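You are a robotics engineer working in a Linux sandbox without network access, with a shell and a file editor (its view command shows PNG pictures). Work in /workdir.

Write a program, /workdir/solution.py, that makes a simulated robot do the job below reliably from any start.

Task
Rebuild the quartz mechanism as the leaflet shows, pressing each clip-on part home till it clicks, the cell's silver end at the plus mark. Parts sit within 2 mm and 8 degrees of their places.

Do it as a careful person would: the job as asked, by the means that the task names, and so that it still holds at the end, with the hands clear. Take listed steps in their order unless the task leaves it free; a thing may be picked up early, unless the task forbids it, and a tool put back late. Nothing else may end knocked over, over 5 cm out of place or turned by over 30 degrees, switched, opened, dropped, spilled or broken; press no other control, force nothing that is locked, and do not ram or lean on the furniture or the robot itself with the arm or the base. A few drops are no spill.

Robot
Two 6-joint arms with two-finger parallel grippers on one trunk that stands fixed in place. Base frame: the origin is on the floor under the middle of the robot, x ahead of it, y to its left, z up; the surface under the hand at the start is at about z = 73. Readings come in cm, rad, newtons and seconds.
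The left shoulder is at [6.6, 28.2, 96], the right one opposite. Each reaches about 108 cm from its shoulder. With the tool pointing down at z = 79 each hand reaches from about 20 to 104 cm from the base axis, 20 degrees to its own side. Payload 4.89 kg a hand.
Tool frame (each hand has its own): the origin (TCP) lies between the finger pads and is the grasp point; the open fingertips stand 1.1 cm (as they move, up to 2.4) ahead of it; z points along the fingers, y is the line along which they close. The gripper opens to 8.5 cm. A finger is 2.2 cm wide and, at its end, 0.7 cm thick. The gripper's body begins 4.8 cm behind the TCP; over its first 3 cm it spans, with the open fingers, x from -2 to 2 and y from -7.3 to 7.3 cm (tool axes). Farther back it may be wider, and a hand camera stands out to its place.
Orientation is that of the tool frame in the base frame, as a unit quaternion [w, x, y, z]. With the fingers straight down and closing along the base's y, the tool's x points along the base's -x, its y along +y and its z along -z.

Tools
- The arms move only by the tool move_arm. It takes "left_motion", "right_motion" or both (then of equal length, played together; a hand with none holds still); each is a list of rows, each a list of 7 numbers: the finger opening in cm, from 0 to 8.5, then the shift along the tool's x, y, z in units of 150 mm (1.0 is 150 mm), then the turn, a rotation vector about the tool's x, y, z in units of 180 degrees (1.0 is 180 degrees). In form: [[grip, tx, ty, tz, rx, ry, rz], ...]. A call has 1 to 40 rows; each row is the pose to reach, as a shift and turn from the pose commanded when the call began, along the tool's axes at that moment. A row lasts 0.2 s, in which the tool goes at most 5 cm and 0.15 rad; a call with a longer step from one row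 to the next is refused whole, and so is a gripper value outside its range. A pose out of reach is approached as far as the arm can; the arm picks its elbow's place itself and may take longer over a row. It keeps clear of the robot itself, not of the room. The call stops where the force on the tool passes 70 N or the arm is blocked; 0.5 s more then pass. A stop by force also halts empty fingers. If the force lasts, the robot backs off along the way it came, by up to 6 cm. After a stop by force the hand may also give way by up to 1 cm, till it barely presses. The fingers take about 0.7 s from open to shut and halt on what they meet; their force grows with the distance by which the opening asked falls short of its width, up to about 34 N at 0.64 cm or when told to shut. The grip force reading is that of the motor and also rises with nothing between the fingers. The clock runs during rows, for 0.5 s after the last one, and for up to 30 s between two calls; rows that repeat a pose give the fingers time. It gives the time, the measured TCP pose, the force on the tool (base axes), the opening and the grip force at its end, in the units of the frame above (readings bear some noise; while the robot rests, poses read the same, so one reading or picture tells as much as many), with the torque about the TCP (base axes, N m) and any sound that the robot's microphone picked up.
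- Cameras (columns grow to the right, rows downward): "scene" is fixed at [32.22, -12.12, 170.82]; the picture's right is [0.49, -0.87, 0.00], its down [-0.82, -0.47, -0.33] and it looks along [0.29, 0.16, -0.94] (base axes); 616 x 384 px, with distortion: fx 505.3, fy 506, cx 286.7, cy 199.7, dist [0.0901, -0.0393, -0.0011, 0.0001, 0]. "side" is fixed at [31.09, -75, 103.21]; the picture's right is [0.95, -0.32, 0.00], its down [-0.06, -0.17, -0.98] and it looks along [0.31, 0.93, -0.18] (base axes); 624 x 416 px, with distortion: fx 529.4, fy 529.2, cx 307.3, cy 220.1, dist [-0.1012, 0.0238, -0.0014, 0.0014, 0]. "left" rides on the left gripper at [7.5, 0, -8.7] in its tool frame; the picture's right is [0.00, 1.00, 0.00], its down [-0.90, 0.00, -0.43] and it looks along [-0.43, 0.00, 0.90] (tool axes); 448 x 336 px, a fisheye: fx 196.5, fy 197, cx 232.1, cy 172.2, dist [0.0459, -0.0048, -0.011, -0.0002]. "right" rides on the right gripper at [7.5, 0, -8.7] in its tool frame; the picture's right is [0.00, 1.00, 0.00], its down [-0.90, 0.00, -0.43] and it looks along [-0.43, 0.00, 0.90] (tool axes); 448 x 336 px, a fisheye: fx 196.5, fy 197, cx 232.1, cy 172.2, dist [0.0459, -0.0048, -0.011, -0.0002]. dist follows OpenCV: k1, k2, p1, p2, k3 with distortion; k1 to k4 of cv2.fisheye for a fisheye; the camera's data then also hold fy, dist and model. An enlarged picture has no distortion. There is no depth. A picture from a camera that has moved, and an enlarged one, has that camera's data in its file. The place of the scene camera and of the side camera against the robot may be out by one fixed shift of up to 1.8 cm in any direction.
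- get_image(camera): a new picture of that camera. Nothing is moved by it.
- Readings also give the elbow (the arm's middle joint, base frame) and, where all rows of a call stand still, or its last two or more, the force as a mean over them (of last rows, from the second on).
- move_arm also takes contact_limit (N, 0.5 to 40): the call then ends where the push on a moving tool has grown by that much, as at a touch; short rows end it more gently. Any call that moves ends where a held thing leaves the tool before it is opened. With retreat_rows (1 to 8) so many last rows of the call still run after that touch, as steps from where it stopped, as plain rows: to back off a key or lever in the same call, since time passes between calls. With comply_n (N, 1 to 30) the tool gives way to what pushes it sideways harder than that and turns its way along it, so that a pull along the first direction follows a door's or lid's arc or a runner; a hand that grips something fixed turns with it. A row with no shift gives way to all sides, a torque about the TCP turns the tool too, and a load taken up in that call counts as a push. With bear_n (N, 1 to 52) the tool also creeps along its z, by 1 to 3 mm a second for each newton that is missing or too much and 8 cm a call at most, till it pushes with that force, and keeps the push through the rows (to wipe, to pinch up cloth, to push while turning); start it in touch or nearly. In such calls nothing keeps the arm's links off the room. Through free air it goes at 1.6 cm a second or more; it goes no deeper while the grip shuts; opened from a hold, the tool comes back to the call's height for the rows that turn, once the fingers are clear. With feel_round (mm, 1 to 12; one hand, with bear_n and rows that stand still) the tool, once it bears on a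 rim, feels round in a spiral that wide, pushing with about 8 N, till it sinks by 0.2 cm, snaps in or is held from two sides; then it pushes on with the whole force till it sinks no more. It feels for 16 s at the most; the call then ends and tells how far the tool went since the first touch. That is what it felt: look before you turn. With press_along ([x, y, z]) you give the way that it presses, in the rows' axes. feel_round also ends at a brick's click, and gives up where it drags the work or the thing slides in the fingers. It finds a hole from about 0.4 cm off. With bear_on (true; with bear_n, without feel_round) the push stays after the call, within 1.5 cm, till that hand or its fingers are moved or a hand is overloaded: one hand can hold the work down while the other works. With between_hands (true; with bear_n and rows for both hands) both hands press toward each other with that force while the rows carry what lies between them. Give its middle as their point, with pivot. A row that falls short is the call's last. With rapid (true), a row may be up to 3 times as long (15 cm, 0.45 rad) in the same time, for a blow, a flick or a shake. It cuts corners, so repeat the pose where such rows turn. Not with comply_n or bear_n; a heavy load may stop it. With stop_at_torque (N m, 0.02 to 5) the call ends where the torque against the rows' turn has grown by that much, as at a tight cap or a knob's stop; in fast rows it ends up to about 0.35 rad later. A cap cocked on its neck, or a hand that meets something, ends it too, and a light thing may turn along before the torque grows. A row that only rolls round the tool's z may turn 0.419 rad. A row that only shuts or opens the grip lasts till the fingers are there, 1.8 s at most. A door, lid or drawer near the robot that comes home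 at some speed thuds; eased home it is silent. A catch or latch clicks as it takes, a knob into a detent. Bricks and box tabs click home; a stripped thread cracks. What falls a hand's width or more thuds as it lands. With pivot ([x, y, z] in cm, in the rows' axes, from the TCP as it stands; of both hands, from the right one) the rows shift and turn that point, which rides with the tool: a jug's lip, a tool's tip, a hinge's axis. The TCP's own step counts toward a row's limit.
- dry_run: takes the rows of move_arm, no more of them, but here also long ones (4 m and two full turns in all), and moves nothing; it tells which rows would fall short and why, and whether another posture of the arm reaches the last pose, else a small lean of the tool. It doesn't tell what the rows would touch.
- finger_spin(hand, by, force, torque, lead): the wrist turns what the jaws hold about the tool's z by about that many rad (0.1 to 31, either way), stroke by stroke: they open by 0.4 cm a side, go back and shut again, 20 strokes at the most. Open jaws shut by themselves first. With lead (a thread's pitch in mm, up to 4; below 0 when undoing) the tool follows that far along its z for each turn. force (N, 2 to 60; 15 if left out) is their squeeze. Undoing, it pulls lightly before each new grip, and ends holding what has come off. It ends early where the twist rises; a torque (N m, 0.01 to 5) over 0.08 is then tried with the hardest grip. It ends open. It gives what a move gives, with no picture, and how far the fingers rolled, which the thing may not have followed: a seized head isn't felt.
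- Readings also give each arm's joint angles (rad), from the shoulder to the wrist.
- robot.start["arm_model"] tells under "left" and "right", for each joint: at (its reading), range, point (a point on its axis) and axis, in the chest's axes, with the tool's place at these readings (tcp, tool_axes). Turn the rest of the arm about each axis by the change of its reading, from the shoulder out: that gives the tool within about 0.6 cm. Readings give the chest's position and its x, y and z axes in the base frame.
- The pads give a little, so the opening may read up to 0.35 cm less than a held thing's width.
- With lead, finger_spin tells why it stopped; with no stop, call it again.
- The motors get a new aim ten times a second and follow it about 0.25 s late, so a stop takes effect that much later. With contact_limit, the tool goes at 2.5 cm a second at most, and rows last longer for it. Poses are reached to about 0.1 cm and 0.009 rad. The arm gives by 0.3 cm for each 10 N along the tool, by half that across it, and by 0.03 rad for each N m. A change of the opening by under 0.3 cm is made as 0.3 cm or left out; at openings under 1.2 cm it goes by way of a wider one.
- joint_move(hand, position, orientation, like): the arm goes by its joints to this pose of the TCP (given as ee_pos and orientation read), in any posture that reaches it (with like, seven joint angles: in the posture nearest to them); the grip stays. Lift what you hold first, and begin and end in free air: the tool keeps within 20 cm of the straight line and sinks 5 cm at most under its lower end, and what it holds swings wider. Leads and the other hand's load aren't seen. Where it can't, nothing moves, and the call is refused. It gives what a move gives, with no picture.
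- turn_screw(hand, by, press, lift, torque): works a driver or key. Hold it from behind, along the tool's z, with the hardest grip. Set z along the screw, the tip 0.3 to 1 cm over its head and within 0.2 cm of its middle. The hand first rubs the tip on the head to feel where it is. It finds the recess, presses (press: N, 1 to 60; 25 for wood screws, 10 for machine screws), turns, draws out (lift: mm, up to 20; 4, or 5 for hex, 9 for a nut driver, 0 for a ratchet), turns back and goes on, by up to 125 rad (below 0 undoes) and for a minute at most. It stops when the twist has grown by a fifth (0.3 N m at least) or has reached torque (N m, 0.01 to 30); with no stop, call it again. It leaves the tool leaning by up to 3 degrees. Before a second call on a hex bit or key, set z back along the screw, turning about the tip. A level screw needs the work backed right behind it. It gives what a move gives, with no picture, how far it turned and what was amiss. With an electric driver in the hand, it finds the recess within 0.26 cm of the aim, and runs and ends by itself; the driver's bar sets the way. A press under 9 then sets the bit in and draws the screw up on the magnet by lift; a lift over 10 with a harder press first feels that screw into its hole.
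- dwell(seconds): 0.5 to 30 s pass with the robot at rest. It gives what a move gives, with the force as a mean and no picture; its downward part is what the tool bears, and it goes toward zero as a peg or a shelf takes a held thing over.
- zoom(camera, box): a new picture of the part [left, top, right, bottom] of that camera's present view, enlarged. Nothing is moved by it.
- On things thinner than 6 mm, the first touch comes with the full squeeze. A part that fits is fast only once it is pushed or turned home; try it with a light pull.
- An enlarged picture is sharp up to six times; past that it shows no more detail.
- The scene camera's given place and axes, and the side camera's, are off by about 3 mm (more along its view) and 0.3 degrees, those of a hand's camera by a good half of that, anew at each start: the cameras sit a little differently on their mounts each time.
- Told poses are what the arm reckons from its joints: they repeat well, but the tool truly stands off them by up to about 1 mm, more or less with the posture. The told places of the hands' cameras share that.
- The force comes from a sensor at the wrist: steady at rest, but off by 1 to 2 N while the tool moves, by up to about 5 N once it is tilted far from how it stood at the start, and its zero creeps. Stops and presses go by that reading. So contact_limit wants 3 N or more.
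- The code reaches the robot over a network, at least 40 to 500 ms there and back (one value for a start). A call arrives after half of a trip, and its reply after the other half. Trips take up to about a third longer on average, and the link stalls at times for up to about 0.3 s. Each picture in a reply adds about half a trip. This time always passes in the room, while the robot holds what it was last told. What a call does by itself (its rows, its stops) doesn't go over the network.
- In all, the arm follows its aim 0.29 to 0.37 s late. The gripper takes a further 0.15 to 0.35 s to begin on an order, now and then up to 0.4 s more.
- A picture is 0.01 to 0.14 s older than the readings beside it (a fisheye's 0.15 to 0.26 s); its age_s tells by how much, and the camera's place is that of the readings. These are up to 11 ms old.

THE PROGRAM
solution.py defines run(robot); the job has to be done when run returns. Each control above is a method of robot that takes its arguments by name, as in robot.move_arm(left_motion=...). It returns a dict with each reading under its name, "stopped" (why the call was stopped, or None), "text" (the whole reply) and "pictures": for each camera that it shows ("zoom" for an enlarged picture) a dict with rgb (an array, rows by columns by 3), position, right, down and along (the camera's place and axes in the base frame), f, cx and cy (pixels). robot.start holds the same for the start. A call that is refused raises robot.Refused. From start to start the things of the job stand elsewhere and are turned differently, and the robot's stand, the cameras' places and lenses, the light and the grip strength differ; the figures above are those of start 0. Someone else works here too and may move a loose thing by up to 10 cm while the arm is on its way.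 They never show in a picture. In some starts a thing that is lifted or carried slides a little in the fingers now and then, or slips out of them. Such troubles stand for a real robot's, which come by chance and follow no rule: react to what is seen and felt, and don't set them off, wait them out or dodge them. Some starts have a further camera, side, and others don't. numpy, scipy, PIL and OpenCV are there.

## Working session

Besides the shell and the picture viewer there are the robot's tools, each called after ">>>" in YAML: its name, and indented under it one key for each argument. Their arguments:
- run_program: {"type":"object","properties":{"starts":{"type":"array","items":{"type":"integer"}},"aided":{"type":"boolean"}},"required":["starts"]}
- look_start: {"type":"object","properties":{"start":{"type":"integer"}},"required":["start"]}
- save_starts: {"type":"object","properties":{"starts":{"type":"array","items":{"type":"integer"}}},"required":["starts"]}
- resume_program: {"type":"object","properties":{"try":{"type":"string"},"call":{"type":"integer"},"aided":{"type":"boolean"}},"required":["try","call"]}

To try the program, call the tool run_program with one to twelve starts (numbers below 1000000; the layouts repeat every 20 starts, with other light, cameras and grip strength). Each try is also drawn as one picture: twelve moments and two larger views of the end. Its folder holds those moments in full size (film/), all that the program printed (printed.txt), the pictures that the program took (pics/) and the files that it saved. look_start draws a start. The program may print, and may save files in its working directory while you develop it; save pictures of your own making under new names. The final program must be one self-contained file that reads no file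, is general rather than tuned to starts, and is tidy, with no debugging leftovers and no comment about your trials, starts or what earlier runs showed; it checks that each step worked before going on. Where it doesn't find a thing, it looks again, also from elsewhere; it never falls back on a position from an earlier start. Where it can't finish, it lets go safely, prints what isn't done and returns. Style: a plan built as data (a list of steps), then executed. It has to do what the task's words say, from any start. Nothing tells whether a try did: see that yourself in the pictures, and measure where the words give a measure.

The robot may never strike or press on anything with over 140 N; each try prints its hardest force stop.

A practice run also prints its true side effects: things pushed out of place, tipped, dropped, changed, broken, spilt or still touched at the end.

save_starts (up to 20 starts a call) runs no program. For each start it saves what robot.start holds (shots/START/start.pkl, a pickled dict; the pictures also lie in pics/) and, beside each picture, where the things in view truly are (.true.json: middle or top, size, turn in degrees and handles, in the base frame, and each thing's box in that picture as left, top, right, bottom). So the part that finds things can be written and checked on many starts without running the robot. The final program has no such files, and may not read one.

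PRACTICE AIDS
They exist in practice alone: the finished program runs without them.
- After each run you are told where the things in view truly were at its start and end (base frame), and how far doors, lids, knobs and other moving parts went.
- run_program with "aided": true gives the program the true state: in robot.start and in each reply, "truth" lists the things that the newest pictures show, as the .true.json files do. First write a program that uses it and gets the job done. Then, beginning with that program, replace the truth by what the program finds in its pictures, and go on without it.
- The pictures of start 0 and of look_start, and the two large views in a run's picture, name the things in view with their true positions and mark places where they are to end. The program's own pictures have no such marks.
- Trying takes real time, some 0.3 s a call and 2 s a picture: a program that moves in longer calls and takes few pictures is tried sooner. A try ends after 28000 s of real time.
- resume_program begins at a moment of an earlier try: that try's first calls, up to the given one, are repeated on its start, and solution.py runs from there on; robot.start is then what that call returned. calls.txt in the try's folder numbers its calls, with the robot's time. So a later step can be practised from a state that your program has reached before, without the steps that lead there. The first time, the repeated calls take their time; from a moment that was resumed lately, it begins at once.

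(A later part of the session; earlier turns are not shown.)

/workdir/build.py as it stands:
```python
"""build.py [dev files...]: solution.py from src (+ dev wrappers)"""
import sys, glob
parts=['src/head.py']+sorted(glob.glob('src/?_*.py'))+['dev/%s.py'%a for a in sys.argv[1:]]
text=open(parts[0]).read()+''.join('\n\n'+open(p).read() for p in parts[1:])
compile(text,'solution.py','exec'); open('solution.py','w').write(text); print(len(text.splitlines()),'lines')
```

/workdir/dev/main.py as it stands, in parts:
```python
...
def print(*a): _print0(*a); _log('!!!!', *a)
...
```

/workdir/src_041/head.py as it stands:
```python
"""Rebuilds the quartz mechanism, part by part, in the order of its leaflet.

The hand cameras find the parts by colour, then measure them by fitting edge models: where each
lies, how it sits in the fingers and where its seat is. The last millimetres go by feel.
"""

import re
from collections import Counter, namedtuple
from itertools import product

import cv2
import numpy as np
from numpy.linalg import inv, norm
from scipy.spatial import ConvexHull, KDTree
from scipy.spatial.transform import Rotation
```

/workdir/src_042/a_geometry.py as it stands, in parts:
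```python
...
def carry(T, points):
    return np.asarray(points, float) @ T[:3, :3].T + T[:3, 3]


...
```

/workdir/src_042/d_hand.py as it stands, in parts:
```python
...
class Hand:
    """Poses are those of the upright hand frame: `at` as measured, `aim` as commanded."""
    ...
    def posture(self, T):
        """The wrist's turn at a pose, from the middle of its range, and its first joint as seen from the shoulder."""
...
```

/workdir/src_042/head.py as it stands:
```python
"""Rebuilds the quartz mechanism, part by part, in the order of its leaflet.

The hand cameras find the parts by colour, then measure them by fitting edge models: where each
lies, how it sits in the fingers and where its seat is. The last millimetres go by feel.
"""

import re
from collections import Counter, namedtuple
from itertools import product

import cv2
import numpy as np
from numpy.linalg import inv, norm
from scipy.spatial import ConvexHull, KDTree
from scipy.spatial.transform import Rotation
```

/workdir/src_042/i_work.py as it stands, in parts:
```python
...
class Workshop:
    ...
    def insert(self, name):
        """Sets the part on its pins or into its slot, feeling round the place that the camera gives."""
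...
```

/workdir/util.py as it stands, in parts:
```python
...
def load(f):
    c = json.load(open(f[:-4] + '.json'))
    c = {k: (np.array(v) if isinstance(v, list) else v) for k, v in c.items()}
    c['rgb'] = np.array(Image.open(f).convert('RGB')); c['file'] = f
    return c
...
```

```bash
cd /workdir; for s in 5 6 7; do grep -h EXP runs/045_start$s/log.txt | sed 's/EXP //; s/ m0.6//; s/ t0//; s/sup [0-9.]* //; s/uNone/u-/' | cut -c1-120 > /tmp/e$s.txt; done; paste -d'\n' /tmp/e5.txt /tmp/e6.txt /tmp/e7.txt
```

```text
gold c p-30 F25 u- | tilt 90 z -0.02 -0.04 -0.01 F 26 25 gap 0.00 0.00 gf 15.5 -> (73.1, 90) 
gold c p-30 F25 u- | tilt 90 z -0.05 -0.06 -0.04 F 26 27 gap 0.00 0.00 gf 10.0 -> (73.1, 90) 
gold c p-30 F25 u- | tilt 90 z -0.08 -0.09 -0.07 F 24 25 gap 0.00 0.00 gf 11.2 -> (73.1, 90) 
gold c p-45 F25 u- | tilt 90 z 0.00 -0.02 0.01 F 25 26 gap 0.00 0.00 gf 6.1 -> (73.1, 90) 
gold c p-45 F25 u- | tilt 90 z -0.03 -0.05 -0.02 F 26 25 gap 0.64 0.08 gf 16.6 -> (73.1, 90) 
gold c p-45 F25 u- | tilt 90 z -0.03 -0.05 -0.04 F 24 24 gap 1.20 1.20 gf 29.8 -> (74.7, 91) OK
gold c p-30 F42 u- | tilt 90 z -0.03 -0.03 -0.03 F 43 42 gap 0.00 0.00 gf 15.0 -> (73.1, 90) 
gold c p-30 F42 u- | tilt 90 z -0.05 -0.08 -0.06 F 42 42 gap 1.12 0.00 gf 25.2 -> (73.1, 90) 
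gold c p-30 F42 u- | tilt 90 z -0.07 -0.08 0.00 F 41 4 gap 0.00 0.00 gf 20.3 -> (73.1, 90) 
gold c p-30 F9 u0.05 | tilt 90 z -0.02 -0.03 -0.03 F 8 7 gap 1.15 1.15 gf 0.3 -> (75.6, 90) OK
gold c p-30 F9 u0.05 | tilt 90 z -0.04 -0.04 -0.03 F 8 9 gap 1.16 1.16 gf 2.5 -> (75.3, 90) OK
gold c p-30 F9 u0.05 | tilt 90 z -0.05 -0.06 -0.05 F 8 8 gap 1.16 1.16 gf 0.0 -> (73.1, 90) 
gold c p-45 F3 u0.05 | tilt 90 z -0.01 -0.01 0.00 F 2 1 gap 1.15 1.15 gf 3.5 -> (75.6, 90) OK
gold c p-45 F3 u0.05 | tilt 90 z -0.04 -0.04 -0.04 F 3 5 gap 1.16 1.16 gf 2.7 -> (75.4, 90) OK
gold c p-45 F3 u0.05 | tilt 90 z -0.05 -0.05 -0.05 F 3 4 gap 1.16 1.16 gf 6.2 -> (75.5, 90) OK
gold c p-30 F25 u0.1 | tilt 90 z -0.03 -0.04 -0.02 F 25 26 gap 1.21 1.15 gf 3.2 -> (74.6, 90) OK
gold c p-30 F25 u0.1 | tilt 90 z -0.05 -0.06 -0.05 F 24 25 gap 1.16 1.16 gf 3.9 -> (74.6, 90) OK
gold c p-30 F25 u0.1 | tilt 90 z -0.07 -0.08 0.01 F 26 25 gap 1.04 1.04 gf 0.2 -> (73.1, 90) 
gold c p0 F40 u- | tilt 90 z -0.04 -0.01 0.03 F 41 41 gap 0.00 0.00 gf 15.8 -> (73.1, 90) 
gold c p0 F40 u- | tilt 90 z -0.05 -0.05 -0.02 F 40 40 gap 0.72 0.00 gf 8.6 -> (73.1, 90) 
gold c p0 F40 u- | tilt 90 z -0.06 -0.10 0.09 F 40 41 gap 0.00 0.00 gf 1.0 -> (73.1, 90) 
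gold c p-55 F12 u- | tilt 90 z -0.01 -0.02 0.04 F 11 11 gap 0.00 0.04 gf 12.4 -> (73.1, 90) 
gold c p-55 F12 u- | tilt 90 z -0.03 -0.05 -0.02 F 12 12 gap 1.20 1.20 gf 29.9 -> (75.2, 91) OK
gold c p-55 F12 u- | tilt 90 z -0.04 -0.05 -0.02 F 12 13 gap 0.88 0.00 gf 29.6 -> (73.1, 85) 
gold c p-12 F25 u0.1 | tilt 90 z -0.02 -0.04 -0.04 F 24 24 gap 1.15 1.15 gf 5.7 -> (74.5, 90) OK
gold c p-12 F25 u0.1 | tilt 90 z -0.04 -0.05 -0.05 F 24 25 gap 1.16 1.16 gf 13.0 -> (74.6, 90) OK
gold c p-12 F25 u0.1 | tilt 85 z -0.06 -0.08 -0.08 F 24 25 gap 1.20 1.16 gf 29.3 -> (73.1, 85) 
gold c p-40 F0 u- | tilt 90 z -0.01 -0.01 0.06 F 1 2 gap 0.00 0.00 gf 30.9 -> (73.1, 90) 
gold c p-40 F0 u- | tilt 90 z -0.03 -0.03 0.04 F 1 1 gap 0.00 0.00 gf 20.3 -> (73.1, 90) 
gold c p-40 F0 u- | tilt 85 z -0.05 -0.05 -0.04 F 0 0 gap 1.20 1.20 gf 29.4 -> (75.6, 85) OK
gold c p-40 F9 u0 m0.4 | tilt 90 z 0.00 -0.01 -0.02 F 8 8 gap 1.15 1.15 gf 0.8 -> (75.3, 90) OK
gold c p-40 F9 u0 m0.4 | tilt 90 z -0.05 -0.06 -0.05 F 8 9 gap 1.16 1.16 gf 4.3 -> (75.3, 90) OK
gold c p-40 F9 u0 m0.4 | tilt 85 z -0.03 -0.04 -0.04 F 8 9 gap 1.20 1.20 gf 5.2 -> (75.4, 87) OK
gold c p0 F9 u0.03 m0.5 | tilt 90 z -0.01 -0.01 0.00 F 8 8 gap 1.08 1.08 gf 0.3 -> (73.1, 90) 
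gold c p0 F9 u0.03 m0.5 | tilt 90 z -0.03 -0.04 -0.04 F 10 10 gap 1.20 1.12 gf 1.8 -> (73.1, 90) 
gold c p0 F9 u0.03 m0.5 | tilt 85 z -0.07 -0.07 -0.06 F 9 10 gap 1.16 1.12 gf 0.8 -> (73.1, 85) 
circui p-30 F25 u- | tilt 90 z -0.04 -0.09 0.03 F 25 27 gap 3.76 3.76 gf 35.0 -> (74.7, 90) OK
circui p-30 F25 u- | tilt 90 z -0.10 -0.07 -0.01 F 27 27 gap 3.76 3.76 gf 29.9 -> (74.7, 90) OK
circui p-30 F25 u- | tilt 90 z -0.08 -0.10 -0.03 F 24 27 gap 3.76 3.76 gf 27.6 -> (74.6, 90) OK
circui p-45 F25 u- | tilt 90 z -0.06 -0.09 0.02 F 27 27 gap 3.80 3.80 gf 34.6 -> (74.7, 90) OK
circui p-45 F25 u- | tilt 90 z -0.06 -0.09 0.02 F 26 28 gap 3.80 3.80 gf 25.8 -> (74.7, 90) OK
circui p-45 F25 u- | tilt 90 z -0.09 -0.16 -0.02 F 26 26 gap 3.80 3.80 gf 29.3 -> (74.7, 90) OK
circui p-30 F42 u- | tilt 90 z -0.06 -0.07 0.01 F 43 44 gap 3.76 3.76 gf 38.5 -> (74.1, 90) OK
circui p-30 F42 u- | tilt 90 z -0.08 -0.09 -0.01 F 42 45 gap 3.76 3.76 gf 26.7 -> (74.0, 90) OK
circui p-30 F42 u- | tilt 90 z -0.10 -0.08 -0.04 F 43 43 gap 3.80 3.76 gf 29.2 -> (73.9, 90) 
circui p-30 F9 u0.05 | tilt 90 z -0.06 -0.07 -0.01 F 8 10 gap 3.80 3.80 gf 1.3 -> (75.4, 90) OK
circui p-30 F9 u0.05 | tilt 90 z -0.10 -0.11 -0.02 F 8 10 gap 3.80 3.80 gf 1.8 -> (75.4, 90) OK
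circui p-30 F9 u0.05 | tilt 90 z -0.10 -0.11 -0.01 F 8 10 gap 3.80 3.72 gf 9.6 -> (73.1, 90) 
circui p-45 F3 u0.05 | tilt 90 z -0.05 -0.05 0.01 F 3 5 gap 3.80 3.80 gf 0.1 -> (75.6, 90) OK
circui p-45 F3 u0.05 | tilt 90 z -0.09 -0.09 -0.01 F 3 5 gap 3.80 3.80 gf 0.7 -> (75.7, 90) OK
circui p-45 F3 u0.05 | tilt 90 z -0.09 -0.09 -0.02 F 3 4 gap 3.80 3.80 gf 0.5 -> (75.5, 88) OK
circui p-30 F25 u0.1 | tilt 90 z -0.07 -0.05 0.02 F 25 25 gap 3.80 3.73 gf 0.0 -> (73.2, 90) 
circui p-30 F25 u0.1 | tilt 90 z -0.10 -0.10 -0.07 F 25 25 gap 4.16 3.80 gf 4.0 -> (73.5, 90) 
circui p-30 F25 u0.1 | tilt 89 z -0.10 -0.10 -0.03 F 24 26 gap 3.80 3.80 gf 11.9 -> (75.6, 88) OK
circui p0 F40 u- | tilt 90 z -0.06 -0.08 0.03 F 41 42 gap 3.76 3.76 gf 34.7 -> (73.9, 90) 
circui p0 F40 u- | tilt 90 z -0.07 -0.03 -0.02 F 39 41 gap 3.76 3.76 gf 29.2 -> (73.9, 90) 
circui p0 F40 u- | tilt 91 z -0.11 -0.12 -0.02 F 6 10 gap 3.76 3.76 gf 27.5 -> (75.3, 91) OK
circui p-55 F12 u- | tilt 90 z -0.04 -0.05 0.00 F 13 14 gap 3.80 3.80 gf 35.4 -> (75.3, 90) OK
circui p-55 F12 u- | tilt 90 z -0.06 -0.07 -0.02 F 13 13 gap 3.80 3.80 gf 28.6 -> (75.3, 90) OK
circui p-55 F12 u- | tilt 90 z -0.05 -0.07 -0.03 F 11 13 gap 3.80 3.80 gf 29.7 -> (75.1, 90) OK
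circui p-12 F25 u0.1 | tilt 90 z -0.09 -0.08 0.00 F 25 26 gap 3.80 3.80 gf 10.1 -> (74.7, 90) OK
circui p-12 F25 u0.1 | tilt 90 z -0.11 -0.11 -0.03 F 24 25 gap 3.76 3.76 gf 27.4 -> (73.6, 90) 
circui p-12 F25 u0.1 | tilt 90 z -0.10 -0.11 -0.04 F 24 25 gap 3.76 3.68 gf 27.7 -> (73.1, 90) 
circui p-40 F0 u- | tilt 90 z -0.05 -0.05 0.02 F 1 2 gap 3.76 3.76 gf 39.1 -> (75.7, 90) OK
circui p-40 F0 u- | tilt 90 z -0.07 -0.07 0.05 F 1 4 gap 0.00 0.00 gf 24.0 -> (73.2, 90) 
circui p-40 F0 u- | tilt 90 z -0.11 -0.10 -0.01 F 1 1 gap 3.76 3.76 gf 29.6 -> (75.6, 90) OK
circui p-40 F9 u0 m0.4 | tilt 90 z -0.05 -0.05 0.00 F 9 10 gap 3.80 3.80 gf 1.6 -> (75.4, 90) OK
circui p-40 F9 u0 m0.4 | tilt 90 z -0.06 -0.07 -0.01 F 9 10 gap 3.80 3.80 gf 5.2 -> (75.4, 90) OK
circui p-40 F9 u0 m0.4 | tilt 90 z -0.08 -0.09 -0.02 F 8 8 gap 3.80 3.80 gf 4.2 -> (75.3, 89) OK
circui p0 F9 u0.03 m0.5 | tilt 90 z -0.05 -0.06 0.02 F 8 9 gap 3.76 3.76 gf 2.0 -> (75.4, 90) OK
circui p0 F9 u0.03 m0.5 | tilt 90 z -0.09 -0.10 -0.01 F 8 11 gap 3.84 3.76 gf 3.0 -> (75.3, 90) OK
circui p0 F9 u0.03 m0.5 | tilt 90 z -0.09 -0.10 -0.03 F 9 10 gap 3.76 3.76 gf 5.6 -> (75.2, 90) OK
hanger p-30 F25 u- | tilt 0 z -0.05 -0.08 0.01 F 26 27 gap 2.95 2.95 gf 37.5 -> (74.5, 0) OK
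hanger p-30 F25 u- | tilt 0 z -0.08 -0.08 -0.02 F 25 25 gap 2.96 2.96 gf 27.7 -> (74.5, 0) OK
hanger p-30 F25 u- | tilt 0 z -0.10 -0.09 -0.02 F 26 26 gap 2.96 2.96 gf 29.7 -> (74.5, 0) OK
hanger p-45 F25 u- | tilt 0 z -0.05 -0.07 0.00 F 24 25 gap 3.01 3.01 gf 35.0 -> (74.6, 0) OK
hanger p-45 F25 u- | tilt 0 z -0.06 -0.09 -0.04 F 27 27 gap 3.00 3.00 gf 27.0 -> (74.6, 0) OK
hanger p-45 F25 u- | tilt 0 z -0.08 -0.11 -0.05 F 24 27 gap 3.00 3.00 gf 29.9 -> (74.5, 0) OK
hanger p-30 F42 u- | tilt 0 z -0.03 -0.05 -0.01 F 41 42 gap 3.01 3.01 gf 37.8 -> (73.9, 0) 
hanger p-30 F42 u- | tilt 0 z -0.07 -0.09 -0.03 F 42 41 gap 2.96 2.96 gf 30.0 -> (73.8, 0) 
hanger p-30 F42 u- | tilt 0 z -0.09 -0.11 -0.05 F 42 43 gap 2.96 2.96 gf 27.8 -> (73.8, 0) 
hanger p-30 F9 u0.05 | tilt 0 z -0.04 -0.05 0.00 F 8 9 gap 3.01 3.01 gf 4.8 -> (75.3, 0) OK
hanger p-30 F9 u0.05 | tilt 0 z -0.06 -0.07 -0.02 F 11 11 gap 3.00 3.00 gf 0.0 -> (73.1, 0) 
hanger p-30 F9 u0.05 | tilt 0 z -0.11 -0.11 -0.04 F 8 9 gap 3.00 3.00 gf 7.3 -> (75.3, 0) OK
hanger p-45 F3 u0.05 | tilt 0 z -0.02 -0.02 0.02 F 3 3 gap 3.01 2.95 gf 1.0 -> (73.1, 0) 
hanger p-45 F3 u0.05 | tilt 0 z -0.08 -0.08 -0.03 F 2 4 gap 3.00 3.00 gf 3.0 -> (75.5, 0) OK
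hanger p-45 F3 u0.05 | tilt 0 z -0.09 -0.09 -0.05 F 2 2 gap 3.00 3.00 gf 0.1 -> (73.1, 0) 
hanger p-30 F25 u0.1 | tilt 0 z -0.02 -0.05 -0.01 F 25 25 gap 3.04 2.95 gf 3.0 -> (73.1, 0) 
hanger p-30 F25 u0.1 | tilt 0 z -0.06 -0.06 -0.03 F 26 26 gap 3.00 2.36 gf 11.9 -> (73.1, 0) 
hanger p-30 F25 u0.1 | tilt 0 z -0.10 -0.10 -0.08 F 25 25 gap 3.12 2.96 gf 2.2 -> (73.4, 0) 
hanger p0 F40 u- | tilt 0 z -0.06 -0.04 0.16 F 39 42 gap 0.04 0.07 gf 5.2 -> (73.1, 0) 
hanger p0 F40 u- | tilt 0 z -0.06 -0.09 0.18 F 40 43 gap 0.52 0.08 gf 14.2 -> (73.1, 0) 
hanger p0 F40 u- | tilt 0 z -0.10 -0.10 0.07 F 41 43 gap 0.00 0.00 gf 11.4 -> (73.1, 0) 
hanger p-55 F12 u- | tilt 0 z -0.01 -0.02 0.00 F 11 12 gap 3.01 3.01 gf 38.4 -> (75.2, 1) OK
hanger p-55 F12 u- | tilt 0 z -0.04 -0.07 -0.02 F 12 14 gap 3.00 3.00 gf 27.2 -> (75.0, 0) OK
hanger p-55 F12 u- | tilt 0 z -0.06 -0.08 -0.02 F 11 12 gap 3.00 3.00 gf 30.1 -> (75.0, 1) OK
hanger p-12 F25 u0.1 | tilt 0 z -0.06 -0.05 -0.00 F 26 26 gap 2.95 2.95 gf 4.7 -> (75.5, 0) OK
hanger p-12 F25 u0.1 | tilt 0 z -0.07 -0.08 -0.01 F 24 1 gap 2.96 2.96 gf 2.7 -> (75.5, 0) OK
hanger p-12 F25 u0.1 | tilt 0 z -0.11 -0.09 -0.05 F 24 23 gap 2.96 2.96 gf 4.2 -> (74.4, 0) OK
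hanger p-40 F0 u- | tilt 0 z -0.02 -0.02 0.16 F 1 3 gap 0.00 0.00 gf 29.5 -> (73.1, 0) 
hanger p-40 F0 u- | tilt 0 z -0.06 -0.06 0.01 F 1 1 gap 3.00 3.00 gf 29.7 -> (75.6, 0) OK
hanger p-40 F0 u- | tilt 0 z -0.08 -0.08 0.12 F 1 3 gap 0.00 0.00 gf 19.9 -> (73.1, 0) 
hanger p-40 F9 u0 m0.4 | tilt 0 z -0.03 -0.04 0.00 F 8 9 gap 3.01 3.01 gf 2.2 -> (75.2, 0) OK
hanger p-40 F9 u0 m0.4 | tilt 0 z -0.05 -0.06 -0.02 F 8 9 gap 3.00 3.00 gf 4.1 -> (75.6, 0) OK
hanger p-40 F9 u0 m0.4 | tilt 0 z -0.09 -0.09 -0.04 F 8 9 gap 3.00 3.00 gf 5.3 -> (75.3, 0) OK
hanger p0 F9 u0.03 m0.5 | tilt 0 z -0.03 -0.04 0.02 F 9 10 gap 2.95 2.92 gf 0.8 -> (73.1, 0) 
hanger p0 F9 u0.03 m0.5 | tilt 0 z -0.08 -0.09 0.03 F 9 11 gap 3.04 2.96 gf 1.4 -> (73.1, 0) 
hanger p0 F9 u0.03 m0.5 | tilt 0 z -0.11 -0.12 -0.02 F 9 10 gap 3.04 2.96 gf 1.1 -> (73.1, 0) 
```

```bash
cd /workdir; grep -E "^ c(43[5-9]|44[0-6]) " runs/042_start6/log.txt | cut -c1-150; grep -E "^ c(20[0-9]|21[0-9]|22[0-9]|23[0-9]|24[0-8]) |HELD silver|TRUE \[" runs/042_start6/log.txt | sed -n '1,200p' | awk '/c201/{f=1} f' | head -48 | cut -c1-150
```

```text
 c436 t1112 r n8 g8.50  -> [54.47, -26.53, 80.62] gap 8.52 F [-0.1, 0.3, -0.1] 
 c437 t1114 r n1 g2.38  -> [54.46, -26.52, 80.61] gap 2.32 F [-0.12, 0.25, -0.19] 
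 c438 t1116 r n7 g2.38 con4.0 -> [54.47, -26.54, 77.84] gap 2.32 F [0.0, 0.4, 0.3] 
 c439 t1118 r n3 g2.38  -> [54.46, -26.54, 77.84] gap 2.32 F [-0.02, 0.47, 0.13] 
 c440 t1119 r n3 g2.38 con4.0 -> [54.47, -26.52, 76.58] gap 2.32 F [0.0, 0.4, -0.1] 
 c441 t1120 r n2 g0.00  -> [54.48, -26.52, 76.59] gap 0.16 F [-0.12, 0.29, -0.1] 
 c442 t1122 r n2 g0.65  -> [54.48, -26.52, 76.59] gap 0.6 F [-0.09, 0.25, -0.1] 
 c443 t1124 r n3 g0.65  -> [54.48, -26.5, 76.87] gap 0.6 F [0.02, 0.28, -0.58] 
 c444 t1125 r n2 g0.00  -> [54.48, -26.5, 76.87] gap 0.0 F [0.13, 0.32, -0.63] 
 c445 t1126 r n3 g0.00  -> [54.46, -26.51, 79.34] gap 0.0 F [0.2, 0.2, -1.1] 
 c446 t1128 r n2 g0.65  -> [54.47, -26.51, 79.34] gap 0.6 F [-0.03, 0.16, -0.94] 
```

```bash
cd /workdir && cat rp.py | head -50; python3 build.py main >/dev/null; cat > /tmp/t.py <<'E'
import sys; sys.path.insert(0,'/workdir')
from rp import *
import pickle
st=pickle.load(open('/workdir/runs/043_start61/ck134.pkl','rb'))
h=Hand.__new__(Hand); h.__dict__.update(st['hands'][0])
print(h.at.round(2), h.pivot)
for p in [(43.16,-22.23,83.47),(43.27,-24.67,75.65),(41.21,-24.85,78.65),(41.12,-24.84,79.04)]:
    T=h.at.copy(); T[:3,3]=p; t,j=h.posture(T); w=carry(T,(0,0,24.2))-(*h.pivot,96); print(p,round(t,2),np.round(j,1),np.hypot(*j).round(1),w.round(1))
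E
python3 /tmp/t.py
```

```text
"""replay helper: state of a run at a take"""
import os,re,time
os.environ['OMP_NUM_THREADS']=os.environ['OPENBLAS_NUM_THREADS']='1'
from off import *
cv2.setNumThreads(1)
_V={}
def VV(run):
    if run not in _V: _V[run]=Lazy(run)
    return _V[run]
class Lazy:
    def __init__(s,run):
        d=f'/workdir/runs/{run}'; log=pickle.load(open(d+'/views.pkl','rb')); fs=sorted(glob.glob(d+'/pics/*_zoom.png'),key=lambda f:int(f.split('/')[-1].split('_')[0]))
        s.d={l['n']:(l,f) for l,f in zip(log,fs[:len(log)])}
    def __getitem__(s,n):
        l,f=s.d[n]; v=View(dict(rgb=np.array(Image.open(f).convert('RGB')),f=l['f'],cx=l['c'][0],cy=l['c'][1]),l['camera'],[(finger_shape(l['gap']),l['at'])])
        v.n,v.at,v.gap,v.side,v.finger_row=l['n'],l['at'],l['gap'],l['side'],l.get('row',np.inf); return v
def state(run,n):
    """the state at the last take that began at or before call n"""
    k=max(k for k in (int(f.split('ck')[-1][:-4]) for f in glob.glob(f'runs/{run}/ck*.pkl')) if k<=n)
    st=pickle.load(open(f'runs/{run}/ck{k}.pkl','rb')); sc=Scene(); sc.__dict__.update(st['scene']); hands=[Hand.__new__(Hand) for _ in range(2)]
    for h,d in zip(hands,st['hands']): h.__dict__.update(d)
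    v=None
    if st['before']: v=View.__new__(View); v.__dict__.update(st['before'][2],shades=[],maps={})
    return sc,hands,st['rest'],v
def describe(name,g):
    if not g: return 'NO GRASP'
    s=f"m{g.merit:.2f} w{g.width:.2f} op{g.opening:.1f} {'U'*g.usual}{'G'*int(g.grounded)}{'E'*g.erects} pitch {np.degrees(np.arcsin(-g.pose[2,0])):.0f} roll {np.degrees(np.arcsin(g.pose[2,1])):.0f}"
    if not g.usual:
        c,L,pr=laying(name,g.held,g.width); P=L@g.held
        s+=f" LAY {'P'*pr} c{c:.2f} pitch {np.degrees(np.arcsin(-L[2,0])):.0f} roll {np.degrees(np.arcsin(L[2,1])):.0f} tilt {np.degrees(np.arccos(P[2,2].clip(-1,1))):.0f} drop {cloud_of(name,P)[:,2].min():.2f}"
    return s
def overlay(v,shape,T,r,size=230):
    c=carry(T,np.mean([s.edges(np.array([9,9,30.]),.2)[:,:3].mean(0) for s in shape],0)); p=v.project(c); h=r*v.f/norm(v.eye-c); k=2*h/size
    im=cv2.warpAffine(gam(v.rgb,.75),np.array([[k,0,p[0]-h],[0,k,p[1]-h]]),(size,size),flags=cv2.INTER_CUBIC|cv2.WARP_INVERSE_MAP)
    E=v.outline(shape,T,(),4*k)
    for u in ((v.trace(E,T)[0]-p+h)/k if len(E) else []): cv2.circle(im,tuple(np.round(u).astype(int)),0,(0,255,0),-1)
    return im[::-1,::-1]
[[ -0.8    0.12  -0.58  41.12]
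 [ -0.09  -0.99  -0.07 -24.84]
 [ -0.59  -0.     0.81  79.03]
 [  0.     0.     0.     1.  ]] [  6. -42.]
(43.16, -22.23, 83.47) -0.06 [17.9  1.1] 18.0 [23.  18.1  7. ]
(43.27, -24.67, 75.65) 0.02 [16.4 -6.7] 17.7 [23.1 15.6 -0.8]
(41.21, -24.85, 78.65) 0.02 [14.3 -3.7] 14.8 [21.1 15.5  2.2]
(41.12, -24.84, 79.04) 0.02 [14.3 -3.3] 14.6 [21.  15.5  2.6]
```

```bash
cd /workdir; ls; wc -l src/*.py dev/*.py
```

```text
base.py
brief.py
build.py
crop.py
dev
drops.py
ev.py
ev0.pkl
ev0.txt
ev0x.pkl
ev1.pkl
ev1.txt
ev1x.pkl
evp.py
evs.pkl
evs.py
fin.py
fin0.pkl
fin0.txt
fin1.pkl
fin1.txt
gp.py
housing.pkl
housing2.pkl
l1.py
lib.py
loc.py
m1.py
m10.py
m11.py
m12.py
m13.py
m14.py
m15.py
m16.py
m17.py
m18.py
m19.py
m2.py
m20.py
m21.py
m22.py
m23.py
m24.py
m25.py
m3.py
m30.py
m31.py
m32.py
m33.py
m34.py
m35.py
m36.py
m37.py
m4.py
m5.py
m6.py
m7.py
m8.py
m9.py
meas.py
off.py
pics
pl.py
pl0.txt
pl1.txt
pl2.py
r1.py
r10.txt
r11.txt
r1_0.pkl
r1_1.pkl
r2.py
r3.py
r4.py
r5.py
r6.py
r7.py
rl.py
rp.py
runs
shots
show.py
sm.py
solution.py
src
src_032
src_038
src_041
src_042
st1.py
start0
sv.py
sv0.txt
sv1.txt
t1.py
t10.py
t2.py
t3.py
t4.py
t5.py
t6.py
t7.pkl
t7.py
t8.py
t9.py
tri.py
util.py
v
   223 src/a_geometry.py
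   228 src/b_models.py
   172 src/c_fitting.py
   177 src/d_hand.py
    58 src/e_parts.py
   166 src/f_finding.py
   326 src/g_seeing.py
   186 src/h_grasping.py
    15 src/head.py
   460 src/i_work.py
    43 src/k_plan.py
    19 dev/e1.py
    36 dev/e2.py
    33 dev/e3.py
    39 dev/e4.py
    34 dev/e5.py
    48 dev/e6.py
     1 dev/f1.py
   131 dev/main.py
    16 dev/t1.py
   121 dev/t2.py
    12 dev/t3.py
   117 dev/t4.py
    11 dev/t5.py
    13 dev/t6.py
    14 dev/t7.py
    15 dev/t8.py
    46 dev/trace.py
  2760 total
```

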